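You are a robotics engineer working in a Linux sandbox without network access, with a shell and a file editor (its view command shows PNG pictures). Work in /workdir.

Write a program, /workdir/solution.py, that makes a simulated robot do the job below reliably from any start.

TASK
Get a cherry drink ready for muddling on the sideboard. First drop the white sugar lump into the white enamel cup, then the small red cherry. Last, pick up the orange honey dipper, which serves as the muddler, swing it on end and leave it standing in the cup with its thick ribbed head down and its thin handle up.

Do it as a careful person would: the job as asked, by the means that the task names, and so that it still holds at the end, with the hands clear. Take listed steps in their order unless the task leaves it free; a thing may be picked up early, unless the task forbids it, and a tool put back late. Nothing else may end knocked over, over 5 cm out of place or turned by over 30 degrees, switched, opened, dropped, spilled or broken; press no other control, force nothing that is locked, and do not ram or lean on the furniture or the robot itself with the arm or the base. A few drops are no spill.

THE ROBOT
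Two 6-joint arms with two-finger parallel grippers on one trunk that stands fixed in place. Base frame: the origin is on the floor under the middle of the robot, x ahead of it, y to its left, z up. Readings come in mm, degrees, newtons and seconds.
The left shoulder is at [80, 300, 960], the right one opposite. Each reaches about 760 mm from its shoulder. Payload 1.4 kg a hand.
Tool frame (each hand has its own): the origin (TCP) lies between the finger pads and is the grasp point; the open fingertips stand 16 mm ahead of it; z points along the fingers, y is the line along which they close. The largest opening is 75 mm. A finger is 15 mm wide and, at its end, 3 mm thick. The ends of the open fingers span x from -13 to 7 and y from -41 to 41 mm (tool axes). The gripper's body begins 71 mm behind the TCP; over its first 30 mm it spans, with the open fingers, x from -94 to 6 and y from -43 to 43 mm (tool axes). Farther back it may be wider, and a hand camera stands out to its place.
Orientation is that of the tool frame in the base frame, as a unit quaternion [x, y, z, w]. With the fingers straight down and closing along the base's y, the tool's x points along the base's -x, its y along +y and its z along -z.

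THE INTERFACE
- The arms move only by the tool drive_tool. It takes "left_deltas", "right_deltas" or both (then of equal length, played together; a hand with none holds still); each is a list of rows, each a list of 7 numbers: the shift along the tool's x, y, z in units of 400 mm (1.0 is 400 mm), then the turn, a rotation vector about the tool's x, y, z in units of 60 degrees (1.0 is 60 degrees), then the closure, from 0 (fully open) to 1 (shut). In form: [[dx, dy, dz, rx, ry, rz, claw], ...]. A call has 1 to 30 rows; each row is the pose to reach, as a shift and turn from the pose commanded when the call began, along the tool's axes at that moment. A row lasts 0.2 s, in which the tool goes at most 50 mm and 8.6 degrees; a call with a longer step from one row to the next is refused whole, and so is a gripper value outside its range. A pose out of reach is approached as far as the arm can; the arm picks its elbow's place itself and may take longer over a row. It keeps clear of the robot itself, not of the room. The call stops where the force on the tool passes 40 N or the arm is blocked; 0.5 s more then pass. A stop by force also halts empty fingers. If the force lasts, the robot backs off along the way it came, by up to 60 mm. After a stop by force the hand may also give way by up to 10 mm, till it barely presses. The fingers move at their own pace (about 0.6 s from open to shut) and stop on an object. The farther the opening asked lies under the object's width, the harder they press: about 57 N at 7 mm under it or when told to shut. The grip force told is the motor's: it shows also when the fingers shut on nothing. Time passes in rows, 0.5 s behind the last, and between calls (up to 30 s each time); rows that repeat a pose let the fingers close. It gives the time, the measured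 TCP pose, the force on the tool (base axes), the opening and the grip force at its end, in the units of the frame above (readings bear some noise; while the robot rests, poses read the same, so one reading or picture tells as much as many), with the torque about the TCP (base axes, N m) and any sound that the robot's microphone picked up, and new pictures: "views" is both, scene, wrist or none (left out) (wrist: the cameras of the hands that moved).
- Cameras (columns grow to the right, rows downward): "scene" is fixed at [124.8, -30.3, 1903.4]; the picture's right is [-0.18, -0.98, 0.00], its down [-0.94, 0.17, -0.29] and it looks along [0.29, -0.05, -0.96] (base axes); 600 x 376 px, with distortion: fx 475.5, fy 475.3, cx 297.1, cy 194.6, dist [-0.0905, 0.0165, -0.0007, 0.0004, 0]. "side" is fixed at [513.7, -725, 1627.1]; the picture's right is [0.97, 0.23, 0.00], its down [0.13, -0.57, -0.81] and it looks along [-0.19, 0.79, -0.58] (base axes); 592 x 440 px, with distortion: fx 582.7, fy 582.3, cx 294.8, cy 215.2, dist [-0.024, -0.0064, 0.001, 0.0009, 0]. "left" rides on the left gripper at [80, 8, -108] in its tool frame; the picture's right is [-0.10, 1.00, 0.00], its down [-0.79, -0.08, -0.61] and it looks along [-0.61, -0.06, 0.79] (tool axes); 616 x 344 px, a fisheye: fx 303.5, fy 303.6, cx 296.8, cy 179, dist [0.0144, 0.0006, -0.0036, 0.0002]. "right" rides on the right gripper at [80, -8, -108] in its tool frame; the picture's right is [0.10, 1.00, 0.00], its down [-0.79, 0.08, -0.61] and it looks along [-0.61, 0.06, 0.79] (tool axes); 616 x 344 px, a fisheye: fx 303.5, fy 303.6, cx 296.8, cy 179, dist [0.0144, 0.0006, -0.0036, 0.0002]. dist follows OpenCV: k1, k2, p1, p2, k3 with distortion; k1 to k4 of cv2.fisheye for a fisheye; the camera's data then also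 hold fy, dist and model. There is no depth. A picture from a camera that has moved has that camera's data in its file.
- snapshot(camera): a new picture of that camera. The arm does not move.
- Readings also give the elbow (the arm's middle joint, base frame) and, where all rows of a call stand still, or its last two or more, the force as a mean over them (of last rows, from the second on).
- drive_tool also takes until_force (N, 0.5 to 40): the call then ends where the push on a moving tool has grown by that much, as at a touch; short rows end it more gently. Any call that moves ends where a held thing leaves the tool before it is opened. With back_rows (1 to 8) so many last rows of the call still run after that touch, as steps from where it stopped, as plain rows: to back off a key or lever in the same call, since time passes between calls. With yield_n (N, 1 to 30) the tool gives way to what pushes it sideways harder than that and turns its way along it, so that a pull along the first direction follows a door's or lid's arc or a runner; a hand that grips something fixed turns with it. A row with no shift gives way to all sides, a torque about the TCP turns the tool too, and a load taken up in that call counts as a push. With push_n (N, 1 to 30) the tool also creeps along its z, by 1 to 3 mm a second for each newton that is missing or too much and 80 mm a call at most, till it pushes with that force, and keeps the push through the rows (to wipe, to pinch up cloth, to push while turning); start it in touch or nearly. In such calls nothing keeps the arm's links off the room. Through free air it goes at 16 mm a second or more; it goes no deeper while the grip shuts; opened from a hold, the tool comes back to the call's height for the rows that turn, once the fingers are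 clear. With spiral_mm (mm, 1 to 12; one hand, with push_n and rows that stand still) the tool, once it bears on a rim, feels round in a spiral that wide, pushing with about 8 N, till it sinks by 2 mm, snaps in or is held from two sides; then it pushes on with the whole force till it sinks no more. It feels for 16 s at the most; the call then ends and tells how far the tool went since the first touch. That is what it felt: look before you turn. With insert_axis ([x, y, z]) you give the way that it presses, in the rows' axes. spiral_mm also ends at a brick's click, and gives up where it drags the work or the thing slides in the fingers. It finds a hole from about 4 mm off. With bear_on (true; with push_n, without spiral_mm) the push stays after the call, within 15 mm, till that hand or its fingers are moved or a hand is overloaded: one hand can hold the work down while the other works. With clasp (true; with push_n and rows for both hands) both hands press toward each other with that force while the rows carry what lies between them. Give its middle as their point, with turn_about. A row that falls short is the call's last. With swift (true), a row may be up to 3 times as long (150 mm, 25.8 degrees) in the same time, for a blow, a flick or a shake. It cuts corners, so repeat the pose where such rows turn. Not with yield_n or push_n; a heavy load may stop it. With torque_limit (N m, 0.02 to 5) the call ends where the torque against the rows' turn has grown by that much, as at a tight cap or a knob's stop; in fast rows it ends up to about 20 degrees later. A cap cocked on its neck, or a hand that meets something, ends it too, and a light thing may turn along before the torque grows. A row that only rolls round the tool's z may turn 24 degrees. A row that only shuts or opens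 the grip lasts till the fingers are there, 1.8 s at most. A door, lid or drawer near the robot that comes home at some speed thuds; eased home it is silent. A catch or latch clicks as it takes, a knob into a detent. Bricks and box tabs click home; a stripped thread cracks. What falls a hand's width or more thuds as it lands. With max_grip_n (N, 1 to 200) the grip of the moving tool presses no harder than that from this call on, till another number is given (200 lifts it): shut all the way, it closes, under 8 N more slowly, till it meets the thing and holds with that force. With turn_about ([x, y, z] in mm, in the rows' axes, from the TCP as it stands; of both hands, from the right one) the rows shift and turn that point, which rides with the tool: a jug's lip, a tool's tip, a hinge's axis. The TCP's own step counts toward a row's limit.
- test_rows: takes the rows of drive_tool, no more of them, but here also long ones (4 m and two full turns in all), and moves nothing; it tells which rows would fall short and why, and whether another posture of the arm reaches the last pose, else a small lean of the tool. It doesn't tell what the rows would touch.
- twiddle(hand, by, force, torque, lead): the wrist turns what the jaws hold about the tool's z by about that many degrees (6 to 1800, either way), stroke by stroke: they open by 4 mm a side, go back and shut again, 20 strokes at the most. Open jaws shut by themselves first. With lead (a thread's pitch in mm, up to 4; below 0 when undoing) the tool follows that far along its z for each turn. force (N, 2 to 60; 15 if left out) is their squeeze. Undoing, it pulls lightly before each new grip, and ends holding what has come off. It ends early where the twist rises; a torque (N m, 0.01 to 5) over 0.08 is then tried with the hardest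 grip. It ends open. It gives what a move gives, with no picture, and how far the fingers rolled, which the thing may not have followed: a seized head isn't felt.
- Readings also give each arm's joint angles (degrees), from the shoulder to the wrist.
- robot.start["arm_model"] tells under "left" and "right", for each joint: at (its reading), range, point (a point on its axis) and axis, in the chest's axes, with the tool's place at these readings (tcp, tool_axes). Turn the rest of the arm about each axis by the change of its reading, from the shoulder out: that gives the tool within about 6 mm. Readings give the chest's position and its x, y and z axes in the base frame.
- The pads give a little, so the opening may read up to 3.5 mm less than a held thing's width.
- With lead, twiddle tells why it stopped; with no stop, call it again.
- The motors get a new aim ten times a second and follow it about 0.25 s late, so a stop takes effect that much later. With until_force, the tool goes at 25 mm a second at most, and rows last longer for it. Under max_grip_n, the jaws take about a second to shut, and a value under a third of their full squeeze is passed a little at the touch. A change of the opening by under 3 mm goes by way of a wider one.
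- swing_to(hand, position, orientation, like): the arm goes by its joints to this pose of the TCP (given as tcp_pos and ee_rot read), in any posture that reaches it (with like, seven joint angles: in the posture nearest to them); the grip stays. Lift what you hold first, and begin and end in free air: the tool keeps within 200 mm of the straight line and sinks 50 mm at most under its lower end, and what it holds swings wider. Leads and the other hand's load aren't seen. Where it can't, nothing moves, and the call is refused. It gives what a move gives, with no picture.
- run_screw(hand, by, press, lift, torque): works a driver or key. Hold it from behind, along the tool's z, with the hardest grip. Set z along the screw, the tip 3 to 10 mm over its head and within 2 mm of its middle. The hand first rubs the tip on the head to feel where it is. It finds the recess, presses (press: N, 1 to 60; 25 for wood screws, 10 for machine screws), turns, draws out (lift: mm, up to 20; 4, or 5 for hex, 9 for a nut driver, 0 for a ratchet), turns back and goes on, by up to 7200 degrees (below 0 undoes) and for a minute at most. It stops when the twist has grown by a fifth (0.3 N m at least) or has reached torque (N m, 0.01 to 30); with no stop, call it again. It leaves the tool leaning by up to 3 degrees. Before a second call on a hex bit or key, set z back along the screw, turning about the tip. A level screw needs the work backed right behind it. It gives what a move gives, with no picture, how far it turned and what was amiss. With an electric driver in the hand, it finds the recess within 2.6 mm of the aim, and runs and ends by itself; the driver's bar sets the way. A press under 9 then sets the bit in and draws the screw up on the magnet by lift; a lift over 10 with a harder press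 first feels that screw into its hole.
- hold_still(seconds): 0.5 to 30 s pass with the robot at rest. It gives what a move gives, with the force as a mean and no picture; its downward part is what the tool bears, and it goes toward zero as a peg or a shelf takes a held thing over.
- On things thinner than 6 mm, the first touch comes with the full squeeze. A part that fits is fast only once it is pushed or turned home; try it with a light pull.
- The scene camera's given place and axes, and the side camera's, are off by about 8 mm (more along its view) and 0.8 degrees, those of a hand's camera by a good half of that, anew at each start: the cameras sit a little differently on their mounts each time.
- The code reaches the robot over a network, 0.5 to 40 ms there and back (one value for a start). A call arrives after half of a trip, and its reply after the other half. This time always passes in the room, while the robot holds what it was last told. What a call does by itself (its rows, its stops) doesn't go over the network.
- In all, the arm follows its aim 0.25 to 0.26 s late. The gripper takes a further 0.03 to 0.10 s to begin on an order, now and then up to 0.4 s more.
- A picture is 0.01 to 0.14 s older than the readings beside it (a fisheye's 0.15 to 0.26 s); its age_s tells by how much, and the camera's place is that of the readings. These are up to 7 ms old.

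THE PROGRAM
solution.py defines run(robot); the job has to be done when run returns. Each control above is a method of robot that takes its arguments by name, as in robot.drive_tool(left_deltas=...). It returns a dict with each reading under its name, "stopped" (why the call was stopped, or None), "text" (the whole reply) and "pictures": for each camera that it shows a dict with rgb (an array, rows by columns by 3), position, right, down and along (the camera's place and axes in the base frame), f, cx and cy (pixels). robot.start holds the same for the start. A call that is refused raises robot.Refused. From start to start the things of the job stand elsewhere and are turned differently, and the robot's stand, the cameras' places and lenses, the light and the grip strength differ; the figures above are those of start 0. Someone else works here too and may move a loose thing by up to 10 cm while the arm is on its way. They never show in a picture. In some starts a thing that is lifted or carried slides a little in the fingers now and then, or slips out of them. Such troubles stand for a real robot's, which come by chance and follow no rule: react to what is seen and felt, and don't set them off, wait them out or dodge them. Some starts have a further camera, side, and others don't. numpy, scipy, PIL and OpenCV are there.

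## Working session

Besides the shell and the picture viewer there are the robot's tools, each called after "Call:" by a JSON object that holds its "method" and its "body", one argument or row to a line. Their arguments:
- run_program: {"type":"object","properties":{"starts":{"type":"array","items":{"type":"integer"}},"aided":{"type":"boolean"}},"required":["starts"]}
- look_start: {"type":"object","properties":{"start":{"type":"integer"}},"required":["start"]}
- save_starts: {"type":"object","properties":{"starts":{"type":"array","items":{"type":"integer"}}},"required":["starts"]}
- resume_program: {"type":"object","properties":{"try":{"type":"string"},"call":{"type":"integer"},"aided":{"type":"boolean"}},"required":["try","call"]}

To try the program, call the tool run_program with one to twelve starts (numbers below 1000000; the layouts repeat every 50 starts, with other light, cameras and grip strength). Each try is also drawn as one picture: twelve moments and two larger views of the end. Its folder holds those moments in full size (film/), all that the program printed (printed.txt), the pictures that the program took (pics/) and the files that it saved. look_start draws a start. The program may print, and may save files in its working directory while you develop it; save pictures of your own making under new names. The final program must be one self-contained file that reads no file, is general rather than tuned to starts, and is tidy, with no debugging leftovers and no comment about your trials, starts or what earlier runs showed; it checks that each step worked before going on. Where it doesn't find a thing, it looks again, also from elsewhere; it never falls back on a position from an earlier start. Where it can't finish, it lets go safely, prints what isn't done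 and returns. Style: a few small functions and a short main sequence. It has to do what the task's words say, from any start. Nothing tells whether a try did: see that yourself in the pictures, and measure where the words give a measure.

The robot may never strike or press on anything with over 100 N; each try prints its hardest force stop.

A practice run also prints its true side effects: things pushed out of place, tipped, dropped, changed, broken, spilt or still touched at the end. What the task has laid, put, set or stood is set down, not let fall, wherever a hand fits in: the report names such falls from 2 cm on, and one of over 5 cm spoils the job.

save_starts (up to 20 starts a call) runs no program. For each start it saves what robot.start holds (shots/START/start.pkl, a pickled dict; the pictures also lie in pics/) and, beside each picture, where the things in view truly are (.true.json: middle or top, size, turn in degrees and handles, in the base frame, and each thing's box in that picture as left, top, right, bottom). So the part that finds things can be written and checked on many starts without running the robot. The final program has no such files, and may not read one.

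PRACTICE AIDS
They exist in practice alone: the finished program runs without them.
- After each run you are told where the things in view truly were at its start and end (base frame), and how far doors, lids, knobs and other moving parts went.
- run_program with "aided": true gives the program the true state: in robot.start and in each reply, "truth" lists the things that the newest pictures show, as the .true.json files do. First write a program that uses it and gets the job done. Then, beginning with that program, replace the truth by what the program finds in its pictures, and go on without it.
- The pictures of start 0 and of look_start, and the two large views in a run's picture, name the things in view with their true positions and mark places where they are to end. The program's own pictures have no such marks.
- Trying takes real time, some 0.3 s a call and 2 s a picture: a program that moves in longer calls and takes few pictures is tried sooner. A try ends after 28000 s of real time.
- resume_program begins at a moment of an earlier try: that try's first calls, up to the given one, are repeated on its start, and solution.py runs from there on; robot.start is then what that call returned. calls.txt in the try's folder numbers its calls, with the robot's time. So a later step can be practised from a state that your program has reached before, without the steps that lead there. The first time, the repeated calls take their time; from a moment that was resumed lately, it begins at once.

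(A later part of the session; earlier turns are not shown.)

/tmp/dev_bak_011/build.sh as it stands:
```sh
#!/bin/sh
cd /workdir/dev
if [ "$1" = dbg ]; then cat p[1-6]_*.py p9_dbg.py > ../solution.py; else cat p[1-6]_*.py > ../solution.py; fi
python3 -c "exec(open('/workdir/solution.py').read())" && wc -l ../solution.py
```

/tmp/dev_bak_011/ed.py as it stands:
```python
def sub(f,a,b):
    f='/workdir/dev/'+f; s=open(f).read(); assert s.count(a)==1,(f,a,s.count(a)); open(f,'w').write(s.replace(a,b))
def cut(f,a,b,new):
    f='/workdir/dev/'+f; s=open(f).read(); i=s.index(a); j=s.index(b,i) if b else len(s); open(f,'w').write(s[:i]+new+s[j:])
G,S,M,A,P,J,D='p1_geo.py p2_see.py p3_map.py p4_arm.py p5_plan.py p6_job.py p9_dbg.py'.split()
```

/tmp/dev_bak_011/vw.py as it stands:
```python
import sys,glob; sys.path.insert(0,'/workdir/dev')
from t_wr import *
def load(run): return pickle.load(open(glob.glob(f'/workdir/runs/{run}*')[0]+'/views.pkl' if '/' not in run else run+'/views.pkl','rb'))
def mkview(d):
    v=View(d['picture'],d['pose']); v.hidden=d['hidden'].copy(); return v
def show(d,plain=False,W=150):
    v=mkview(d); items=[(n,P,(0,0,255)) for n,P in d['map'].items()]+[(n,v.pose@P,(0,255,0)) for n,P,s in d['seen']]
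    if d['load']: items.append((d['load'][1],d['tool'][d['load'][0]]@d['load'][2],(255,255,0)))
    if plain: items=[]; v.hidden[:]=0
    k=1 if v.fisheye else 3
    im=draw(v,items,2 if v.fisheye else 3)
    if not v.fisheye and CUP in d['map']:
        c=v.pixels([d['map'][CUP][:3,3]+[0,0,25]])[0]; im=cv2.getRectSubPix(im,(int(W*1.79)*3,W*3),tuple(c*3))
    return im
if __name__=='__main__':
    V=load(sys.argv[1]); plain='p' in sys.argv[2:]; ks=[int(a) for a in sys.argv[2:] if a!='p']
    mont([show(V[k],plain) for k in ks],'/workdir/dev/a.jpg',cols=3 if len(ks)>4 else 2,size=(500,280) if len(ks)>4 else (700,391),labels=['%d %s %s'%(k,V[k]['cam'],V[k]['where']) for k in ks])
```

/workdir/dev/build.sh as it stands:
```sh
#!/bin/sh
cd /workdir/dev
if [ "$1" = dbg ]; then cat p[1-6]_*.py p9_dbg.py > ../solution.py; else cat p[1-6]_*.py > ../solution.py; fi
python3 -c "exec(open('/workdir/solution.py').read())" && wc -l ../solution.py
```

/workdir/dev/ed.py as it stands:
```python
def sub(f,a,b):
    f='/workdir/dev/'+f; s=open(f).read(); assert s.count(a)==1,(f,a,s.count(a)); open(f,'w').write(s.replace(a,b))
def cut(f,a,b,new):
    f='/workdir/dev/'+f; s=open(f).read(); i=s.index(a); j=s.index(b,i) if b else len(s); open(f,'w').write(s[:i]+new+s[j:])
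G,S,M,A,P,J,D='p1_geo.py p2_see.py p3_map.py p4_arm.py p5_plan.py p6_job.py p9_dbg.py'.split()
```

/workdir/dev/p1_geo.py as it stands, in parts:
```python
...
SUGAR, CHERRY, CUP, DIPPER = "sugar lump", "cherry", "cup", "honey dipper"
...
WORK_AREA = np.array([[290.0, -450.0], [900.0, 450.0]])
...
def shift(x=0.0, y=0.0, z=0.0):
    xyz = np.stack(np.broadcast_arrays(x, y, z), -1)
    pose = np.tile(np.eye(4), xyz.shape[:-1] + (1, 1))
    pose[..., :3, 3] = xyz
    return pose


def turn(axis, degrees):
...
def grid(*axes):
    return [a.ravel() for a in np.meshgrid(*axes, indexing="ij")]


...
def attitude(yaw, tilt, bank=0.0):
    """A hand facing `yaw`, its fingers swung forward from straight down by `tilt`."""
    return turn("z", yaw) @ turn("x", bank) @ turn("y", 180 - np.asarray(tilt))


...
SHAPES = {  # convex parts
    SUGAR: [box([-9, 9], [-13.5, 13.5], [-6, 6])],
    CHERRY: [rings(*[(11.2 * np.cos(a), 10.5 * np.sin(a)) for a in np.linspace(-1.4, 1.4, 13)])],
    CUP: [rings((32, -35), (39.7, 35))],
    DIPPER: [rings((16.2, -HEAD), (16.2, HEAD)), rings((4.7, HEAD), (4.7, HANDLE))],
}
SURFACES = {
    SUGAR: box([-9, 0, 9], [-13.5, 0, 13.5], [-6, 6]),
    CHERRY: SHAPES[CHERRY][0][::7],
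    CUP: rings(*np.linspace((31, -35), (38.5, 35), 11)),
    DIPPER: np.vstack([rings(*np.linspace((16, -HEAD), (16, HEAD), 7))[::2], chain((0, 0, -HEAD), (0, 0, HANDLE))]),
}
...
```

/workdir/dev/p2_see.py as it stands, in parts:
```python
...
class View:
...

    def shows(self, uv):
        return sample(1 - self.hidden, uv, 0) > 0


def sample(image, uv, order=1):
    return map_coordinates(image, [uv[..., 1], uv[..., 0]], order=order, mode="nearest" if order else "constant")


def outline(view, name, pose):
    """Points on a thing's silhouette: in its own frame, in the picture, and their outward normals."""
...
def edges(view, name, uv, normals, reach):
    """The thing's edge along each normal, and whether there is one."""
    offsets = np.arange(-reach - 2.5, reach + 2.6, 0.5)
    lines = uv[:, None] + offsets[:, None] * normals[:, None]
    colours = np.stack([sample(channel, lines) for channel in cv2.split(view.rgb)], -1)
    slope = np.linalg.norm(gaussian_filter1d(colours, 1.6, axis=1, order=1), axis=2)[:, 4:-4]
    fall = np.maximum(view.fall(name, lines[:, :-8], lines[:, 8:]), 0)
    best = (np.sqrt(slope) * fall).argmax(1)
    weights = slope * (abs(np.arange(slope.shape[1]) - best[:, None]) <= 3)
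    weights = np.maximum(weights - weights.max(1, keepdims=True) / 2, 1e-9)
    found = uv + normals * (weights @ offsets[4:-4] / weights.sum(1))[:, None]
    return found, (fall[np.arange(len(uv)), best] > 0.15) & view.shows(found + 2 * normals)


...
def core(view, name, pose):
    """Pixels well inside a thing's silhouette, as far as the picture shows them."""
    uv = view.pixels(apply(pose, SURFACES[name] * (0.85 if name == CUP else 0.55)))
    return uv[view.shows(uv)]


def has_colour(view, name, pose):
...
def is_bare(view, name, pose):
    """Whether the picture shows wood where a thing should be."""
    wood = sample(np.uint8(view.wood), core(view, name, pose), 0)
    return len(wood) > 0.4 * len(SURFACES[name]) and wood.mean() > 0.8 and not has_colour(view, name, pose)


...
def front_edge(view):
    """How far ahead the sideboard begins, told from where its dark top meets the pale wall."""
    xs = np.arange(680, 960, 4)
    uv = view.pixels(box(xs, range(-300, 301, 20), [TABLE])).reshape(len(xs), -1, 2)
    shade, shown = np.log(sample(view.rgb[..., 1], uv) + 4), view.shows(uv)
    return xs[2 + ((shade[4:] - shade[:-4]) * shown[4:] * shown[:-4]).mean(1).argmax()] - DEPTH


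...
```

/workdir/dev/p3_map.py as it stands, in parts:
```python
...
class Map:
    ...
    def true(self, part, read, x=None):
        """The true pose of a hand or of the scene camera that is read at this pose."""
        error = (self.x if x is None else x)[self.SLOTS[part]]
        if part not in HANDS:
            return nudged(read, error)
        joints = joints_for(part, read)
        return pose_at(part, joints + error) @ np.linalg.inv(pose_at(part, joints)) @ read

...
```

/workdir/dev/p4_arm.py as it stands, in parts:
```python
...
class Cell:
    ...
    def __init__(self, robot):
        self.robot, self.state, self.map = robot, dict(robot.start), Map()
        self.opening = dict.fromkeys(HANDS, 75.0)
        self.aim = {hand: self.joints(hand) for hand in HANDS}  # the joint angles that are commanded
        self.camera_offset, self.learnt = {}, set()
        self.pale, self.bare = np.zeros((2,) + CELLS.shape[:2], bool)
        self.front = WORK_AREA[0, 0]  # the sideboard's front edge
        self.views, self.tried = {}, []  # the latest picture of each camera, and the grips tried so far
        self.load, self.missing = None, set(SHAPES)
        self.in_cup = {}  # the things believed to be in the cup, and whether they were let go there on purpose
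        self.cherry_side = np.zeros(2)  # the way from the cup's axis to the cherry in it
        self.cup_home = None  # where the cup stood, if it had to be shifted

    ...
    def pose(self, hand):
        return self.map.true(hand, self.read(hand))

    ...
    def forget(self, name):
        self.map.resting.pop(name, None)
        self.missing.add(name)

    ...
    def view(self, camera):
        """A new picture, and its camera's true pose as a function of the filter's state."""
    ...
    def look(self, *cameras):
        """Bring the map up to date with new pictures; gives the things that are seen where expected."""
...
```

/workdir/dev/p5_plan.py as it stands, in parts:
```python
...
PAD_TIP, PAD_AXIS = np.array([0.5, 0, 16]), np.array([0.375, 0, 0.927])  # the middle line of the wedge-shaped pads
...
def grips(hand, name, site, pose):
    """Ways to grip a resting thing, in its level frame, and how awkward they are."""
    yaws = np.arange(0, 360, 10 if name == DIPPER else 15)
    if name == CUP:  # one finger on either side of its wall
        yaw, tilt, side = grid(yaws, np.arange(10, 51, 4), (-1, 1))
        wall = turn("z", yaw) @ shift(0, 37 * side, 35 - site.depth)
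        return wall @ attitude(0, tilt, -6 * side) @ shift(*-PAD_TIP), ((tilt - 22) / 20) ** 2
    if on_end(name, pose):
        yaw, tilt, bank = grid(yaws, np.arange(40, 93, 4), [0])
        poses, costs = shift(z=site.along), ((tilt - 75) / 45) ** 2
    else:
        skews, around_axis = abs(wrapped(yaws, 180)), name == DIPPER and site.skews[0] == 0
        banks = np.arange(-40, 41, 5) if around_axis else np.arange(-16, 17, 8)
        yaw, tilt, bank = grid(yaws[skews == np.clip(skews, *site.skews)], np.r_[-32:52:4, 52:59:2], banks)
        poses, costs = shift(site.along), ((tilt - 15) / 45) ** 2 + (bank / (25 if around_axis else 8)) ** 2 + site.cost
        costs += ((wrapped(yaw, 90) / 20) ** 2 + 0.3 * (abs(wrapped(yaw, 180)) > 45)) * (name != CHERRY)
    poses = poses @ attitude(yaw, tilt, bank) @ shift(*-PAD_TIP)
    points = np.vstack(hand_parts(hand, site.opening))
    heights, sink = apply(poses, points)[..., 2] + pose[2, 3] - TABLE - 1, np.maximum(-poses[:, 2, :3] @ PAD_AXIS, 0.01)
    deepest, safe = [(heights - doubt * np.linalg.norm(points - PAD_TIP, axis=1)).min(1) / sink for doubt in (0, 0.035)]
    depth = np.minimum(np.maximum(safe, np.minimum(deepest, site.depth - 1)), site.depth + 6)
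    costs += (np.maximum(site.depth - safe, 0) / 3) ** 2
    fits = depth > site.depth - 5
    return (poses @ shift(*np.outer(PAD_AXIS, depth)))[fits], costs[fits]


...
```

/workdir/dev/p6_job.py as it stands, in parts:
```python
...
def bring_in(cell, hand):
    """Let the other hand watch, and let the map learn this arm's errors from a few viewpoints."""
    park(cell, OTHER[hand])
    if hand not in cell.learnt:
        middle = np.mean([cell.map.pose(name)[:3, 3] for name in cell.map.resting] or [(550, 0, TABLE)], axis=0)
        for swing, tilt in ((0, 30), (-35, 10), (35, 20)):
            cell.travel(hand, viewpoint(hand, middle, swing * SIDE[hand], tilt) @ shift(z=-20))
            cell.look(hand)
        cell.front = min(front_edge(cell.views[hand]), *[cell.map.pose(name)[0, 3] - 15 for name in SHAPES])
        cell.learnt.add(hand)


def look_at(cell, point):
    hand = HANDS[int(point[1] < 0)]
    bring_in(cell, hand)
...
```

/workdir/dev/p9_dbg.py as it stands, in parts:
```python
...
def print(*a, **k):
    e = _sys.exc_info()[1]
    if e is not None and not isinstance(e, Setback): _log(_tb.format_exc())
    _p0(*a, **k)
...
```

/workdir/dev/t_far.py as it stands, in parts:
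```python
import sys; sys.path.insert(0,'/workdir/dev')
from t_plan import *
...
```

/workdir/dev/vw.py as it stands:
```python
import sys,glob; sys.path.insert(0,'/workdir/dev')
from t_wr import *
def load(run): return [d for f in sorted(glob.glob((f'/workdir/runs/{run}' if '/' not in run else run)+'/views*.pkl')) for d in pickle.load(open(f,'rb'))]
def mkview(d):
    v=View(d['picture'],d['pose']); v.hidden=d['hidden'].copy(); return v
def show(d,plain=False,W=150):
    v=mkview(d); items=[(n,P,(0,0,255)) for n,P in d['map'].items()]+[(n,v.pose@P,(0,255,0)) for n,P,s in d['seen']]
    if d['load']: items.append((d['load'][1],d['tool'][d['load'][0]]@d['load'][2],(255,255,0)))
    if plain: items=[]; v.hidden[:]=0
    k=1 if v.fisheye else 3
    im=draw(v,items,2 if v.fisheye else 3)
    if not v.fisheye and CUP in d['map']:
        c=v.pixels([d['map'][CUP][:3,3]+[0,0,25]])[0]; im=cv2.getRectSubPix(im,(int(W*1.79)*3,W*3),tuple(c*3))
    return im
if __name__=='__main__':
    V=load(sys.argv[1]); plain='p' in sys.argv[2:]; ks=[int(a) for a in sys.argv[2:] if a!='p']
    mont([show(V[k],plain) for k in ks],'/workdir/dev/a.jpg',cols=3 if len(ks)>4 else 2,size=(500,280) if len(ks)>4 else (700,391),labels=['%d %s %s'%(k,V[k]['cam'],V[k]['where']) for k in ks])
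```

```bash
cd /workdir; cat > /tmp/e.py <<'EOF'
import sys; sys.path.insert(0,'/workdir/dev')
from ed import *
sub(S,'''    """Whether the picture shows wood where a thing should be."""
    wood = sample(np.uint8(view.wood), core(view, name, pose), 0)
    return len(wood) > 0.4 * len(SURFACES[name]) and wood.mean() > 0.8 and not has_colour(view, name, pose)
''','''    """Whether the picture shows plain wood where a thing should be, and not just the thing in a shadow."""
    wood = sample(np.uint8(view.wood), core(view, name, pose), 0)
    if len(wood) < 0.4 * len(SURFACES[name]) or wood.mean() < 0.8 or has_colour(view, name, pose):
        return False
    _, uv, normals = outline(view, name, pose)
    lines = uv[:, None] + np.arange(-6, 7)[:, None] * normals[:, None]
    colours = np.log(view.colours(lines) + 8)
    steps = np.linalg.norm(colours[:, 3:] - colours[:, :-3], axis=2).max(1)
    return np.median(steps * view.shows(uv)) < 0.6
''')
sub(S,'''    def shows(self, uv):''','''    def colours(self, uv):
        return np.stack([sample(channel, uv) for channel in cv2.split(self.rgb)], -1)

    def shows(self, uv):''')
sub(S,'''    colours = np.stack([sample(channel, lines) for channel in cv2.split(view.rgb)], -1)
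    slope = np.linalg.norm(gaussian_filter1d(colours, 1.6, axis=1, order=1), axis=2)[:, 4:-4]''','''    slope = np.linalg.norm(gaussian_filter1d(view.colours(lines), 1.6, axis=1, order=1), axis=2)[:, 4:-4]''')
sub(J,'''            cell.look(hand)
        cell.front = min(front_edge(cell.views[hand]), *[cell.map.pose(name)[0, 3] - 15 for name in SHAPES])
        cell.learnt.add(hand)''','''            cell.look(hand)
            cell.edges.append(front_edge(cell.views[hand]))
        cell.front = np.clip(np.median(cell.edges), WORK_AREA[0, 0], cell.map.pose(CUP)[0, 3] - 20)
        cell.learnt.add(hand)
        for name in SHAPES:
            if cell.map.pose(name)[0, 3] < cell.front - 25:
                cell.forget(name)''')
sub(A,'''        self.front = WORK_AREA[0, 0]  # the sideboard's front edge
''','''        self.front, self.edges = WORK_AREA[0, 0], []  # the sideboard's front edge, and where pictures had it
''')
EOF
python3 /tmp/e.py; cat dev/t_far.py dev/events.py | head -70; python3 dev/events.py 2>&1 | tail -40 | cut -c1-160
```

```text
import sys; sys.path.insert(0,'/workdir/dev')
from t_plan import *
c,v=mk(19); c.pale[:]=0
for n in(SUGAR,CHERRY,DIPPER): del c.map.resting[n]
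c.map.put(CUP,shift(450,-100),1); u=np.array([np.cos(-.35),np.sin(-.35)])
for n,yaws in((SUGAR,(0,20,45,70,90)),(CHERRY,(0,)),(DIPPER,(0,30,60,90,120,150,180))):
    for yaw in yaws:
        out=[]
        for r in range(660,771,10):
            P=shift(*([60,300]+r*u))@turn('z',yaw-20)@(turn('y',90)@shift(z=-24) if n==DIPPER else np.eye(4))
            c.map.put(n,P,1); g=best_grip(c,n); out.append('%3.0f'%g.cost if np.isfinite(g.cost) else '  -')
            if np.isinf(g.cost): break
        print(n[:3],'%3d'%yaw,*out,flush=True)
    del c.map.resting[n]
out=[]
for r in range(660,800,10):
    c.map.put(CUP,shift(*([60,300]+r*u)),1); held=np.linalg.inv(shift(z=61)@attitude(0,np.arange(20,100,5))@shift(*8*PAD_AXIS-PAD_TIP))
    out.append('%d:%.0f/%.0f'%(r,best_drop(c,'left',SUGAR,32)[0],best_stands(c,'left',held,c.map.pose(CUP)[:2,3])[0].min()))
print(*out)
import re,glob,numpy as np,sys
for f in sorted(glob.glob('/workdir/runs/0*/log.txt')):
    last={}; held=set()
    for l in open(f):
        m=re.match(r'#(\d+) t\d+ set_opening.*at \((\S+) (\S+) \S+\).*max_grip',l)
        if m:
            p=np.array(m.groups()[1:],float)
            for n in last:
                if np.linalg.norm(last[n][:2]-p)<70: held.add(n)
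        for n,v in re.findall(r'(sug|cup|che|hon)\(([-\d ]+)\)',l.split('|')[0]) if ' T:' in l else []:
            v=np.array(v.split(),float)
            if n in last and n not in held and np.linalg.norm(v[:2]-last[n][:2])>22 and v[4]<893:
                R=lambda p:min(np.linalg.norm(p[:3]-[80,y,960]) for y in(300,-300))
                print(f.split('/')[3],l.split()[0],n,last[n][:2],'->',v[:2],'d%.0f'%np.linalg.norm(v[:2]-last[n][:2]),'R %.0f -> %.0f'%(R(last[n]),R(v)))
            last[n]=v
008_start4 #30 sug [433. 185.] -> [383. 151.] d60 R 377 -> 344
008_start4 #185 cup [591.  80.] -> [635. 105.] d51 R 557 -> 589
008_start4 #217 cup [520.  75.] -> [545.  53.] d33 R 495 -> 528
010_start11 #29 cup [518. -45.] -> [448.  13.] d91 R 508 -> 468
011_start1 #34 sug [463. 300.] -> [537. 241.] d95 R 388 -> 465
011_start2 #26 cup [501. -23.] -> [441.  16.] d72 R 505 -> 461
011_start4 #185 cup [591.  80.] -> [632. 100.] d46 R 557 -> 588
013_start0 #133 hon [387. -75.] -> [461. -50.] d78 R 384 -> 459
013_start1 #33 cup [586. 120.] -> [545. 187.] d79 R 538 -> 480
013_start2 #144 hon [ 484. -134.] -> [ 565. -141.] d81 R 440 -> 513
013_start5 #134 hon [501.  23.] -> [524. -51.] d77 R 507 -> 512
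013_start7 #163 hon [508.  90.] -> [441.  53.] d77 R 480 -> 441
014_start13 #42 cup [483.   6.] -> [503. -75.] d83 R 500 -> 480
014_start14 #47 sug [495.  87.] -> [445.  23.] d81 R 471 -> 463
014_start18 #34 cup [617. 145.] -> [570. 164.] d51 R 560 -> 510
016_start17 #150 hon [ 390. -219.] -> [ 424. -178.] d53 R 325 -> 369
016_start19 #52 sug [650. 123.] -> [711.  47.] d97 R 600 -> 683
017_start15 #31 cup [527.  46.] -> [591. 102.] d85 R 515 -> 549
018_start25 #49 sug [517. 255.] -> [590. 200.] d91 R 444 -> 524
018_start26 #150 hon [ 649. -197.] -> [ 736. -198.] d87 R 581 -> 666
018_start28 #56 sug [524. 255.] -> [555. 191.] d71 R 451 -> 492
```

```bash
cd /workdir; cat > dev/t_front.py <<'EOF'
import sys,glob; sys.path.insert(0,'/workdir/dev')
from vw import *
for run in sorted(glob.glob('/workdir/runs/0[12]*')):
    if not glob.glob(run+'/views*.pkl'): continue
    V=load(run); print(run[-11:],[int(front_edge(mkview(d))) for d in V if 'bring_in' in d['where'] and d['cam']!='scene'])
EOF
python3 dev/t_front.py; python3 dev/t_trk.py 017 018 019 020 | cut -c1-1500
```

```text
/011_start0 [290, 306, 310]
/012_start7 []
016_start19 [386, 398, 410]
017_start15 [314, 298, 302, 286, 294, 286]
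017_start20 [406, 390, 402, 414, 398, 394]
017_start22 [386, 350, 350, 354, 354, 346]
017_start23 [274, 294, 286, 286, 286, 274]
018_start24 [354, 346, 346, 318, 326, 342]
018_start25 [398, 382, 386, 370, 386, 386]
018_start26 [438, 430, 438, 454, 434, 430]
018_start27 [362, 346, 354, 326, 338, 334]
018_start28 [390, 342, 338, 326, 346, 338]
018_start29 [386, 398, 390, 422, 394, 394]
018_start30 [350, 350, 350, 322, 334, 338]
018_start31 [350, 346, 342]
019_start26 [454, 430, 442, 358, 450, 454]
020_start19 [386, 398, 414]
cheS {'ok': 49, 'un': 1, 'far': 1}
cheW {'ok': 176, 'un': 2, 'far': 5}
cupS {'ok': 159, 'far': 1}
cupW {'ok': 466, 'un': 8, 'far': 3}
honS {'ok': 130, 'far': 3}
honW {'ok': 375, 'far': 5, 'un': 5}
sugS {'ok': 28}
sugW {'ok': 118, 'un': 16}
017_start15 50 hon far 16 s1.00; 017_start15 51 hon far 16 s0.89; 017_start20 19 cup unconfirmed r219; 017_start20 31 sug unconfirmed r155; 017_start20 44 che unconfirmed r159; 017_start20 57 hon unconfirmed r150; 017_start22 42 hon far 20 s0.63; 017_start22 46 hon far 16 s0.62; 017_start23 41 hon far 15 s0.94; 017_start23 42 hon far 21 s0.93; 018_start24 17 che far 12 s1.00; 018_start24 19 che far 12 s1.00; 018_start24 22 che far 12 s1.00; 018_start24 41 hon unconfirmed r175; 018_start25 20 cup unconfirmed r207; 018_start25 30 cup far 13 s0.73; 018_start25 31 cup unconfirmed r144; 018_start25 59 hon far 11 s0.98; 018_start25 86 cup far 11 s1.00; 018_start25 87 cup far 11 s0.96; 018_start26 13 sug unconfirmed r161; 018_start26 14 sug unconfirmed r149; 018_start26 18 hon far 12 s0.79; 018_start27 10 che far 13 s0.90; 018_start27 11 che far 15 s0.87; 018_start27 42 cup unconfirmed r252; 018_start27 43 cup unconfirmed r245; 018_start28 27 che far 10 s0.86; 018_start29 27 che unconfirmed r136; 018_start30 51 cup far 12 s0.65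; 018_start31 40 cup unconfirmed r182; 018_start31 40 hon unconfirmed r208; 019_start26 31 hon unconfirmed r142; 019_start26 39 hon unconfirmed r142; 020_start19 15 sug unconfirmed r166; 020_start19 15 cup unconfirmed r178; 020_start19 22 sug unconfirmed r164; 020_start19 29 sug unconfirmed r165; 020_start19 36 sug unconfirmed r164; 020_start19 43 sug unconfirmed r161; 020_start19 50 sug unconfirmed r163; 020_start19 57 sug unconfirmed r163; 020_start19 58 sug
```

```bash
cd /workdir; python3 - <<'EOF'
import sys; sys.path.insert(0,'/workdir/dev')
from ed import *
sub(P,"grid(yaws, np.arange(10, 51, 4), (-1, 1))","grid(yaws, np.arange(10, 67, 4), (-1, 1))")
EOF
sh dev/build.sh dbg; time python3 dev/mock.py 0 2>&1 | tail -3
```

```text
1455 ../solution.py
0 OK  10s sug in r13 z945; che in r7 z966; hon in r14 z895 t1 | 
real	0m10.234s
user	0m13.813s
sys	0m0.355s
```

Call:
{"method": "resume_program", "body": {
  "try": "016_start19",
  "call": 57,
  "aided": true
}}

```text
start 19: the program ran to its end; ended at 137 s after 75 calls; force stops 0; side effects: none; picture: runs/021_start19/film.png
truly, at the start (base frame, mm): sugar lump middle [650.0, 123.0, 896.0], turned -167.0 degrees; enamel cup middle [672.0, -12.0, 925.0], turned 141.0 degrees; cherry middle [528.0, 119.0, 900.0], turned -69.0 degrees; honey dipper middle [507.0, -61.0, 906.0], turned 180.0 degrees; boiled potato middle [486.0, -340.0, 913.0], turned 72.0 degrees; boiled potato dish middle [546.0, -340.0, 902.0], turned -90.0 degrees; boiled potato middle [546.0, -340.0, 913.0], turned 99.0 degrees; right sideboard drawer middle [538.0, -320.0, 774.0], slid to 0.0 (shut 0.0, open 256.0); left sideboard drawer middle [538.0, 220.0, 774.0], slid to 0.0 (shut 0.0, open 256.0);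 boiled potato middle [606.0, -340.0, 913.0], turned 81.0 degrees; ricer saucer middle [563.0, -490.0, 910.0], turned -90.0 degrees; potato ricer middle [579.0, -490.0, 983.0], turned -90.0 degrees
truly, at the end (base frame, mm): sugar lump middle [729.0, 29.0, 896.0], turned 160.0 degrees; enamel cup middle [672.0, -12.0, 925.0], turned 141.0 degrees; cherry middle [528.0, 119.0, 900.0], turned -69.0 degrees; honey dipper middle [507.0, -61.0, 906.0], turned 180.0 degrees; boiled potato middle [486.0, -340.0, 913.0], turned 72.0 degrees; boiled potato middle [546.0, -340.0, 913.0], turned 99.0 degrees; boiled potato dish middle [546.0, -340.0, 902.0], turned -90.0 degrees; boiled potato middle [606.0, -340.0, 913.0], turned 81.0 degrees; left sideboard drawer middle [538.0, 220.0, 774.0], slid to 0.0 (shut 0.0, open 256.0); right sideboard drawer middle [538.0, -320.0, 774.0], slid to 0.0 (shut 0.0, open 256.0); ricer saucer middle [563.0, -490.0, 910.0], turned -90.0 degrees; potato ricer middle [579.0, -490.0, 983.0], turned -90.0 degrees
truly, parts that move: right sideboard drawer slides from 0 (shut) to 256 (open) mm: 0 at the start, 0 to 0 on the way, 0 at the end; left sideboard drawer slides from 0 (shut) to 256 (open) mm: 0 at the start, 0 to 0 on the way, 0 at the end; nutmeg drawer slides from 0 (shut) to 98 (open) mm: 0 at the start, 0 to 0 on the way, 0 at the end; bay leaf drawer slides from 0 (shut) to 98 (open) mm: 0 at the start, 0 to 0 on the way, 0 at the end; cinnamon drawer slides from 0 (shut) to 98 (open) mm: 0 at the start, 0 to 0 on the way, 0 at the end; potato ricer lever turns from 0 (shut) to 98 (open) degrees: 98 at the start, 98 to 98 on the way, 98 at the end; vanilla drawer slides from 0 (shut) to 98 (open) mm: 0 at the start, 0 to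 0 on the way, 0 at the end; star anise drawer slides from 0 (shut) to 98 (open) mm: 0 at the start, 0 to 0 on the way, 0 at the end
Trying again: no hand can get at the sugar lump.
Trying again: no hand can get at the cup.
Trying again: the fingers missed the sugar lump.
Trying again: the sugar lump is not where it was.
Not done: the sugar lump is not in the cup.
```

Call:
{"method": "resume_program", "body": {
  "try": "018_start26",
  "call": 155,
  "aided": true
}}

```text
start 26: the program ran to its end; ended at 340 s after 195 calls; force stops 0; side effects: none; picture: runs/022_start26/film.png
truly, at the start (base frame, mm): sugar lump middle [699.0, 122.0, 896.0], turned -164.0 degrees; enamel cup middle [484.0, 72.0, 925.0], turned -18.0 degrees; cherry middle [503.0, 233.0, 900.0], turned -95.0 degrees; honey dipper middle [649.0, -197.0, 906.0], turned 126.0 degrees; boiled potato middle [536.0, -340.0, 913.0], turned 72.0 degrees; boiled potato dish middle [596.0, -340.0, 902.0], turned -90.0 degrees; boiled potato middle [596.0, -340.0, 913.0], turned 99.0 degrees; right sideboard drawer middle [588.0, -320.0, 774.0], slid to 0.0 (shut 0.0, open 256.0); left sideboard drawer middle [588.0, 220.0, 774.0], slid to 0.0 (shut 0.0, open 256.0); boiled potato middle [656.0, -340.0, 913.0], turned 81.0 degrees; ricer saucer middle [613.0, -490.0, 910.0], turned -90.0 degrees; potato ricer middle [629.0, -490.0, 983.0], turned -90.0 degrees
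truly, at the end (base frame, mm): sugar lump middle [491.0, 56.0, 900.0], turned 122.0 degrees; enamel cup middle [482.0, 70.0, 925.0], turned -18.0 degrees; cherry middle [499.0, 81.0, 906.0], turned -15.0 degrees; honey dipper middle [469.0, 75.0, 953.0], turned 122.0 degrees; boiled potato middle [536.0, -340.0, 913.0], turned 72.0 degrees; boiled potato middle [596.0, -340.0, 913.0], turned 99.0 degrees; boiled potato dish middle [596.0, -340.0, 902.0], turned -90.0 degrees; left sideboard drawer middle [588.0, 220.0, 774.0], slid to 0.0 (shut 0.0, open 256.0); boiled potato middle [656.0, -340.0, 913.0], turned 81.0 degrees
truly, parts that move: right sideboard drawer slides from 0 (shut) to 256 (open) mm: 0 at the start, 0 to 0 on the way, 0 at the end; left sideboard drawer slides from 0 (shut) to 256 (open) mm: 0 at the start, 0 to 0 on the way, 0 at the end; potato ricer lever turns from 0 (shut) to 98 (open) degrees: 98 at the start, 98 to 98 on the way, 98 at the end; vanilla drawer slides from 0 (shut) to 98 (open) mm: 0 at the start, 0 to 0 on the way, 0 at the end; star anise drawer slides from 0 (shut) to 98 (open) mm: 0 at the start, 0 to 0 on the way, 0 at the end; cinnamon drawer slides from 0 (shut) to 98 (open) mm: 0 at the start, 0 to 0 on the way, 0 at the end; dried ginger drawer slides from 0 (shut) to 98 (open) mm: 0 at the start, 0 to 0 on the way, 0 at the end; nutmeg drawer slides from 0 (shut) to 98 (open) mm: 0 at the start, 0 to 0 on the way, 0 at the end
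```

```bash
cd /workdir; grep -v '^#[0-9]* view' runs/021_start19/log.txt | sed -n '18,70p' | cut -c1-190; grep view runs/021_start19/log.txt | sed -n '10,24p' | cut -c1-200
```

```text
SETBACK no hand can get at the cup
#43 t106 travel<look_at<make_way l n1 at (617 92 996) err (0.3 0.8 -9.2 0.1 1.0 0.3) lead (-0 1 4) el24 low 89.8 F (8 -3 3) w 75.0 0.1  
PLAN sugar lump left direct 0 22 cost 29.1 tilt 54 bank -8 (-16 67 17 43 16 2)
PLAN sugar lump left direct 0 22 cost 29.1 tilt 54 bank -8 (-16 67 17 43 16 2)
#47 t110 travel<take_hold<pick_up l n5 at (659 102 1012) err (-1.1 -0.7 8.7 -0.2 -1.0 -0.2) lead (1 1 -4) el25 low 103.2 F (-10 3 -3) w 51.9 0.0  
#51 t112 reach<take_hold<pick_up l n4 at (674 90 955) err (-1.5 4.2 -1.8 0.3 0.4 -0.6) lead (2 -3 -2) el26 low 47.1 F (-6 2 0) w 51.9 0.1  
#54 t114 reach<take_hold<pick_up l n2 at (682 73 932) err (1.2 -0.1 3.1 -0.0 -0.3 -0.2) lead (-0 -3 -7) el25 low 24.2 F (-15 6 -2) w 51.9 0.0  
#57 t116 reach<take_hold<pick_up l n1 at (684 70 920) err (-0.6 0.7 2.5 0.2 -0.1 0.1) lead (-0 -3 -10) el25 low 11.5 F (0 0 0) w 51.9 0.1  
#60 t118 reach<take_hold<pick_up l n1 at (686 65 908) err (-0.9 -0.4 -0.8 -0.3 -0.0 0.4) lead (1 -3 -8) el26 low 0.0 F (1 1 0) w 51.9 0.1  
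#61 t122 set_opening<take_hold<pick_up l n1 at (690 65 905) err (3.5 -0.5 -3.4 -0.0 -0.5 0.1) lead (-3 -2 -5) el25 low -3.5 F (2 -1 0) w 0.0 30.0 {'max_grip_n': 14} 
SETBACK the fingers missed the sugar lump
#62 t123 set_opening<recover l n1 at (688 61 905) err (-1.9 -3.7 0.6 -0.3 0.2 -0.6) lead (-1 1 -6) el25 low -3.0 F (-1 1 1) w 15.0 0.1  
#63 t125 rise<recover l n7 at (675 66 1013) err (0.6 0.5 -12.3 0.7 1.5 0.6) lead (-1 1 7) el22 low 91.1 F (-6 2 -4) w 15.0 0.1  
PLAN sugar lump left direct 0 22 cost 27.5 tilt 52 bank -8 (-17 67 16 46 15 2)
PLAN sugar lump left direct 0 22 cost 27.5 tilt 52 bank -8 (-17 67 16 46 15 2)
#65 t127 travel<take_hold<pick_up l n3 at (654 98 999) err (-0.7 -0.9 -2.7 -0.1 0.2 0.0) lead (-1 1 9) el23 low 90.2 F (12 -4 4) w 52.0 0.1  
SETBACK the sugar lump is not where it was
#70 t131 travel<look_at<make_way l n4 at (623 77 1004) err (0.9 0.0 -0.9 0.2 -0.0 -0.7) lead (-2 1 10) el23 low 98.5 F (-3 1 -3) w 52.0 0.1  
#74 t137 travel<park<stand_back l n15 at (294 233 1080) err (-4.3 -0.2 0.9 -0.0 0.1 0.6) lead (1 1 2) el105 low 175.4 F (1 -1 3) w 74.8 0.0  
CPU 7
#37 view9 left look<bring_in<take_hold T: | Lche e2.4 s0.78 | Lcup e2.9 s1.02 | Lsug e1.3 s0.97
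#41 view10 left look<look_at<make_way T: | Lcup e3.8 s0.91 | Lsug e1.7 s0.98
#45 view11 left look<look_at<make_way T: | Lhon e1.5 s0.70 | Lcup e0.9 s0.92 | Lsug e0.7 s0.98
#48 view12 scene look<take_hold<pick_up T:
#50 view13 left look<take_hold<pick_up T: | Scup e1.0 s1.00 | Ssug e0.6 s0.76 | Shon e1.1 s1.00 | Lsug e1.3 s1.00 | Lcup e0.4 s0.98
#53 view14 left look<take_hold<pick_up T: | Lsug e4.0 s0.83 | Lcup e2.4 s0.92
#56 view15 left look<take_hold<pick_up T: | Lcup e1.6 s0.73
#59 view16 left look<take_hold<pick_up T: | Lcup e0.5 s0.82
#66 view17 scene look<take_hold<pick_up T:sug(729 29 896 0 890)
#68 view18 left look<take_hold<pick_up T: | Scup e0.5 s1.00 | Ssug e24.1 s1.00 NEW(723 37) | Shon e0.1 s1.00 | Lcup e3.3 s0.84 | Lsug e0.8 s0.91
#72 view19 left look<look_at<make_way T: | Lcup e1.6 s0.93 | Lsug e1.3 s1.00
```

```bash
cd /workdir; python3 dev/vw.py 021_start19 10 12 13 14 15 16
```

```text
(no output)
```

View /workdir/dev/a.jpg

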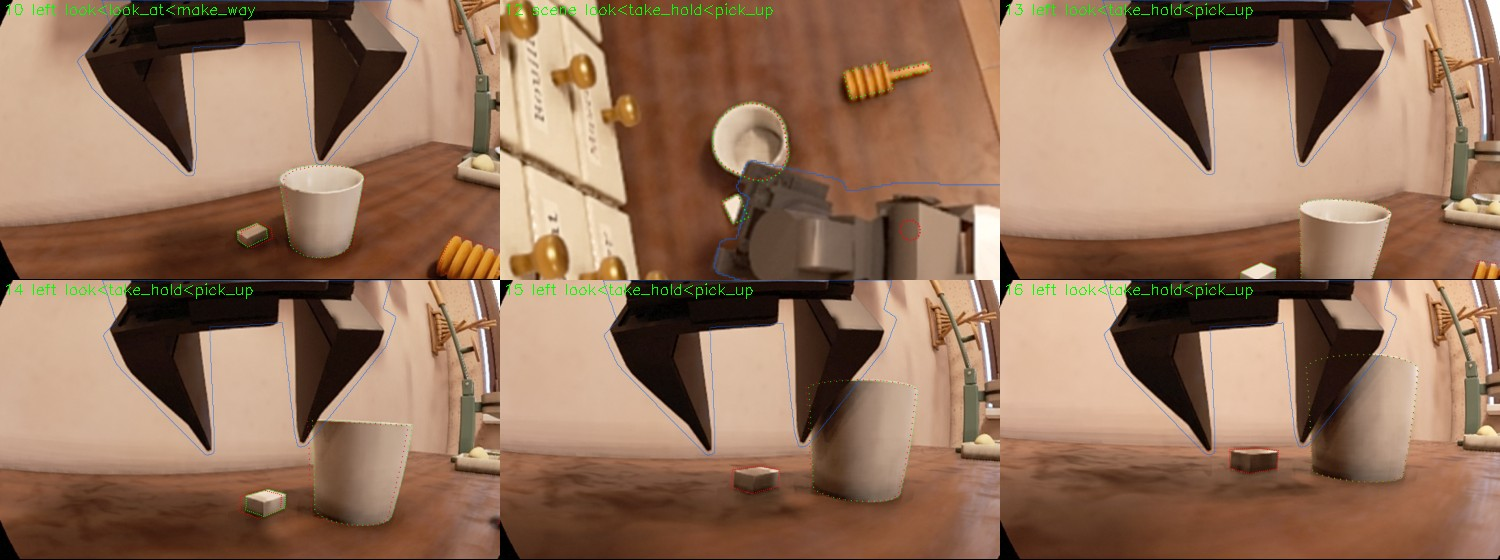

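```bash
cd /workdir; cat dev/t_plan.py | head -40; cat dev/t_plan2.py; cat > /tmp/b.py <<'EOF'
import json,numpy as np,glob
rng=np.random.default_rng(0); R={}
for i in range(40):
    f=sorted(glob.glob(f'/workdir/shots/{i}/pics/*scene*.true.json'))[0]
    T=json.load(open(f)); T=T if isinstance(T,list) else T.get('things',T)
    for t in T:
        if t['name'] in('sugar lump','cherry','enamel cup','honey dipper'):
            a=rng.uniform(0,6.283,2000); p=np.array(t['centre'][:2])+rng.uniform(50,100,2000)[:,None]*np.c_[np.cos(a),np.sin(a)]
            r=lambda p:np.hypot(p[...,0]-60,abs(p[...,1])-300)
            R.setdefault(t['name'],[]).append([r(np.array(t['centre'][:2])),*[(r(p)>x).mean() for x in(680,695,710,730,745)]])
for n,v in R.items(): v=np.array(v); print(n,'max r %.0f'%v[:,0].max(),v[:,1:].mean(0).round(3))
EOF
python3 /tmp/b.py
```

```text
import sys; sys.path.insert(0,'/workdir/dev')
from t_wr import *
for f in('p3_map','p4_arm','p5_plan'): exec(open(f'/workdir/dev/{f}.py').read())
class R_: pass
def mk(i):
    s=pickle.load(open(f'shots/{i}/start.pkl','rb')); r=R_(); r.start=s; c=Cell(r)
    th={t['name']:t for k in('scene','side') for t in json.load(open(f'shots/{i}/pics/000_{k}.true.json'))['things']}
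    p=s['pictures']['scene']; v=View(p,campose(p))
    for n in NM:
        c.map.put(NM[n],true_pose(th[n]),1)
        sn=match(v,NM[n],true_pose(th[n]),14)
        for part in SHAPES[NM[n]]: v.hide(apply(sn.pose,part))
    for h in HANDS:
        for part in [apply(c.pose(h),q) for q in hand_parts(h,75)]+links(h,c.pose(h)): v.hide(part)
    c.front=th['boiled potato dish']['centre'][0]-146; c.pale,c.bare=pale_and_bare(v); c.pale[:60,36:100]=0; c.missing=set()
    return c,v
def desc(g):
    P=g.pose; bank=np.degrees(np.arcsin(P[2,1])); tilt=np.degrees(np.arctan2(-P[2,0],-P[2,2]))
    return '%s%s c%.1f t%d b%d e%d'%(g.hand[0],'' if g.direct else '*%d'%g.site.along,g.cost,round(tilt),round(bank),joints_for(g.hand,P)[2])
def sim(c):
    out=[]
    for n in(SUGAR,CHERRY,DIPPER):
        for k in range(4):
            try:
                g=choose_grip(c,n); out.append(desc(g))
                if g.direct: break
                was=c.map.pose(n); c.load=Load(g.hand,n,np.linalg.inv(g.pose)@was,g)
                P=choose_handier_place(c); c.map.put(n,P@c.load.pose,1); c.load=None; out.append('->(%d,%d)'%tuple(c.map.pose(n)[:2,3]))
            except Setback as e: out.append('FAIL '+str(e)); break
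        else: out.append('FAIL loops')
        del c.map.resting[n]; out.append('|')
    return ' '.join(out)
if __name__=='__main__':
    ims=[]
    for i in range(40):
        c,v=mk(i); t=time.time(); cl=c.clutter()[c.clutter()[:,2]==905]; print(i,((abs(cl[:,1])<200)&(cl[:,0]<700)).sum(),((cl[:,1]<-230)&(cl[:,0]<700)).sum(),sim(c),'%.1fs'%(time.time()-t))
        im=v.rgb[...,::-1].astype(np.uint8).copy(); im[v.hidden>0]//=2
        for u in v.pixels(c.clutter()[c.clutter()[:,2]==905]): cv2.circle(im,tuple(u.round().astype(int).tolist()),1,(255,0,0),-1)
        ims.append(im)
    mont(ims[:20],'dev/a.jpg',cols=4,size=(375,235))
import sys; sys.path.insert(0,'/workdir/dev')
from t_plan import *
from multiprocessing import Pool
def job(a):
    i,seed=a; c,v=mk(i); rng=np.random.default_rng(abs(seed)*100+i); n=[SUGAR,CHERRY,DIPPER,CUP][seed%4]
    for _ in range(300*(seed>=0)):
        a=rng.uniform(0,6.3); Q=shift(*rng.uniform(40,100)*np.array([np.cos(a),np.sin(a)]))@c.map.pose(n); pts=apply(Q,SURFACES[n])
        r=min(np.linalg.norm(Q[:2,3]-[60,y]) for y in(300,-300))
        if pts[:,0].min()>c.front+15 and pts[:,0].max()<c.front+440 and r<(670 if n in(SUGAR,CHERRY) else 700) and obstacles(c,n)(pts).min()>=20 and Q[1,3]<330: c.map.put(n,Q,1); break
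    s='%s %s r%d'%(n[:3],c.map.pose(n)[:2,3].round(),min(np.linalg.norm(c.map.pose(n)[:2,3]-[60,y]) for y in(300,-300)))
    return i,seed,s,sim(c)
if __name__=='__main__':
    R=Pool(2).map(job,[(i,s) for s in map(int,sys.argv[1:]) for i in range(40)])
    import re
    for r in R:
        if 'FAIL' in r[3] or max(map(float,re.findall(r' c([0-9.]+)',r[3])))>13: print(*r)
    print(len(R),sum('FAIL' in r[3] for r in R))
sugar lump max r 663 [0.023 0.015 0.009 0.004 0.002]
enamel cup max r 676 [0.069 0.043 0.023 0.006 0.002]
cherry max r 663 [0.038 0.023 0.014 0.006 0.002]
honey dipper max r 692 [0.051 0.034 0.022 0.012 0.007]
```

```bash
cd /workdir; python3 - <<'EOF'
import sys; sys.path.insert(0,'/workdir/dev')
from ed import *
sub(P,"""    poses = poses @ attitude(yaw, tilt, bank) @ shift(*-PAD_TIP)
""","""    beyond = np.maximum(tilt - 30, 0) / 4 * (name != DIPPER)  # slanted pads only cover what lies behind their tips
    poses = poses @ turn("z", yaw) @ shift(beyond) @ attitude(0, tilt, bank) @ shift(*-PAD_TIP)
""")
EOF
sh dev/build.sh dbg; python3 dev/t_far.py 2>&1 | head -6; python3 dev/t_plan2.py -1 | cut -c1-220
```

```text
1456 ../solution.py
sug   0   3   3   4  10  16   -
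sug  20   3   4   5  11  16   -
sug  45   5   5   9  12  18   -
sug  70   3   3   5  10  15   -
sug  90   2   3   4  10  16   -
che   0   3   3   6  10  23   -
9 -1 cup [ 581. -116.] r552 l c2.4 t20 b0 e82 | r c2.6 t48 b0 e37 | FAIL no hand can get at the honey dipper |
40 1
```

Call:
{"method": "resume_program", "body": {
  "try": "016_start19",
  "call": 57,
  "aided": true
}}

```text
start 19: the program ran to its end; ended at 190 s after 125 calls; force stops 0; side effects: none; picture: runs/023_start19/film.png
truly, at the start (base frame, mm): sugar lump middle [650.0, 123.0, 896.0], turned -167.0 degrees; enamel cup middle [672.0, -12.0, 925.0], turned 141.0 degrees; cherry middle [528.0, 119.0, 900.0], turned -69.0 degrees; honey dipper middle [507.0, -61.0, 906.0], turned 180.0 degrees; boiled potato middle [486.0, -340.0, 913.0], turned 72.0 degrees; boiled potato dish middle [546.0, -340.0, 902.0], turned -90.0 degrees; boiled potato middle [546.0, -340.0, 913.0], turned 99.0 degrees; right sideboard drawer middle [538.0, -320.0, 774.0], slid to 0.0 (shut 0.0, open 256.0); left sideboard drawer middle [538.0, 220.0, 774.0], slid to 0.0 (shut 0.0, open 256.0); boiled potato middle [606.0, -340.0, 913.0], turned 81.0 degrees; ricer saucer middle [563.0, -490.0, 910.0], turned -90.0 degrees; potato ricer middle [579.0, -490.0, 983.0], turned -90.0 degrees
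truly, at the end (base frame, mm): sugar lump middle [711.0, 47.0, 896.0], turned -165.0 degrees; enamel cup middle [672.0, -12.0, 925.0], turned 141.0 degrees; cherry middle [528.0, 119.0, 900.0], turned -69.0 degrees; honey dipper middle [507.0, -61.0, 906.0], turned 180.0 degrees; boiled potato middle [486.0, -340.0, 913.0], turned 72.0 degrees; boiled potato middle [546.0, -340.0, 913.0], turned 99.0 degrees; boiled potato dish middle [546.0, -340.0, 902.0], turned -90.0 degrees; boiled potato middle [606.0, -340.0, 913.0], turned 81.0 degrees; left sideboard drawer middle [538.0, 220.0, 774.0], slid to 0.0 (shut 0.0, open 256.0); right sideboard drawer middle [538.0, -320.0, 774.0], slid to 0.0 (shut 0.0, open 256.0); ricer saucer middle [563.0, -490.0, 910.0], turned -90.0 degrees; potato ricer middle [579.0, -490.0, 983.0], turned -90.0 degrees
truly, parts that move: right sideboard drawer slides from 0 (shut) to 256 (open) mm: 0 at the start, 0 to 0 on the way, 0 at the end; left sideboard drawer slides from 0 (shut) to 256 (open) mm: 0 at the start, 0 to 0 on the way, 0 at the end; nutmeg drawer slides from 0 (shut) to 98 (open) mm: 0 at the start, 0 to 0 on the way, 0 at the end; bay leaf drawer slides from 0 (shut) to 98 (open) mm: 0 at the start, 0 to 0 on the way, 0 at the end; cinnamon drawer slides from 0 (shut) to 98 (open) mm: 0 at the start, 0 to 0 on the way, 0 at the end; potato ricer lever turns from 0 (shut) to 98 (open) degrees: 98 at the start, 98 to 98 on the way, 98 at the end; vanilla drawer slides from 0 (shut) to 98 (open) mm: 0 at the start, 0 to 0 on the way, 0 at the end; star anise drawer slides from 0 (shut) to 98 (open) mm: 0 at the start, 0 to 0 on the way, 0 at the end
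Trying again: no hand can get at the cup.
Trying again: no hand can get at the cup.
Trying again: no hand can get at the cup.
Trying again: no hand can get at the cup.
Trying again: no hand can get at the cup.
Trying again: no hand can get at the cup.
Trying again: no hand can get at the cup.
Trying again: no hand can get at the cup.
Trying again: no hand can get at the cup.
Trying again: no hand can get at the cup.
Trying again: no hand can get at the cup.
Trying again: no hand can get at the cup.
Trying again: no hand can get at the cup.
Trying again: no hand can get at the cup.
Trying again: no hand can get at the cup.
Trying again: the way to the sugar lump is no longer clear.
Trying again: no hand can get at the cup.
Trying again: no hand can get at the cup.
Trying again: no hand can get at the cup.
Not done: the sugar lump is not in the cup.
```

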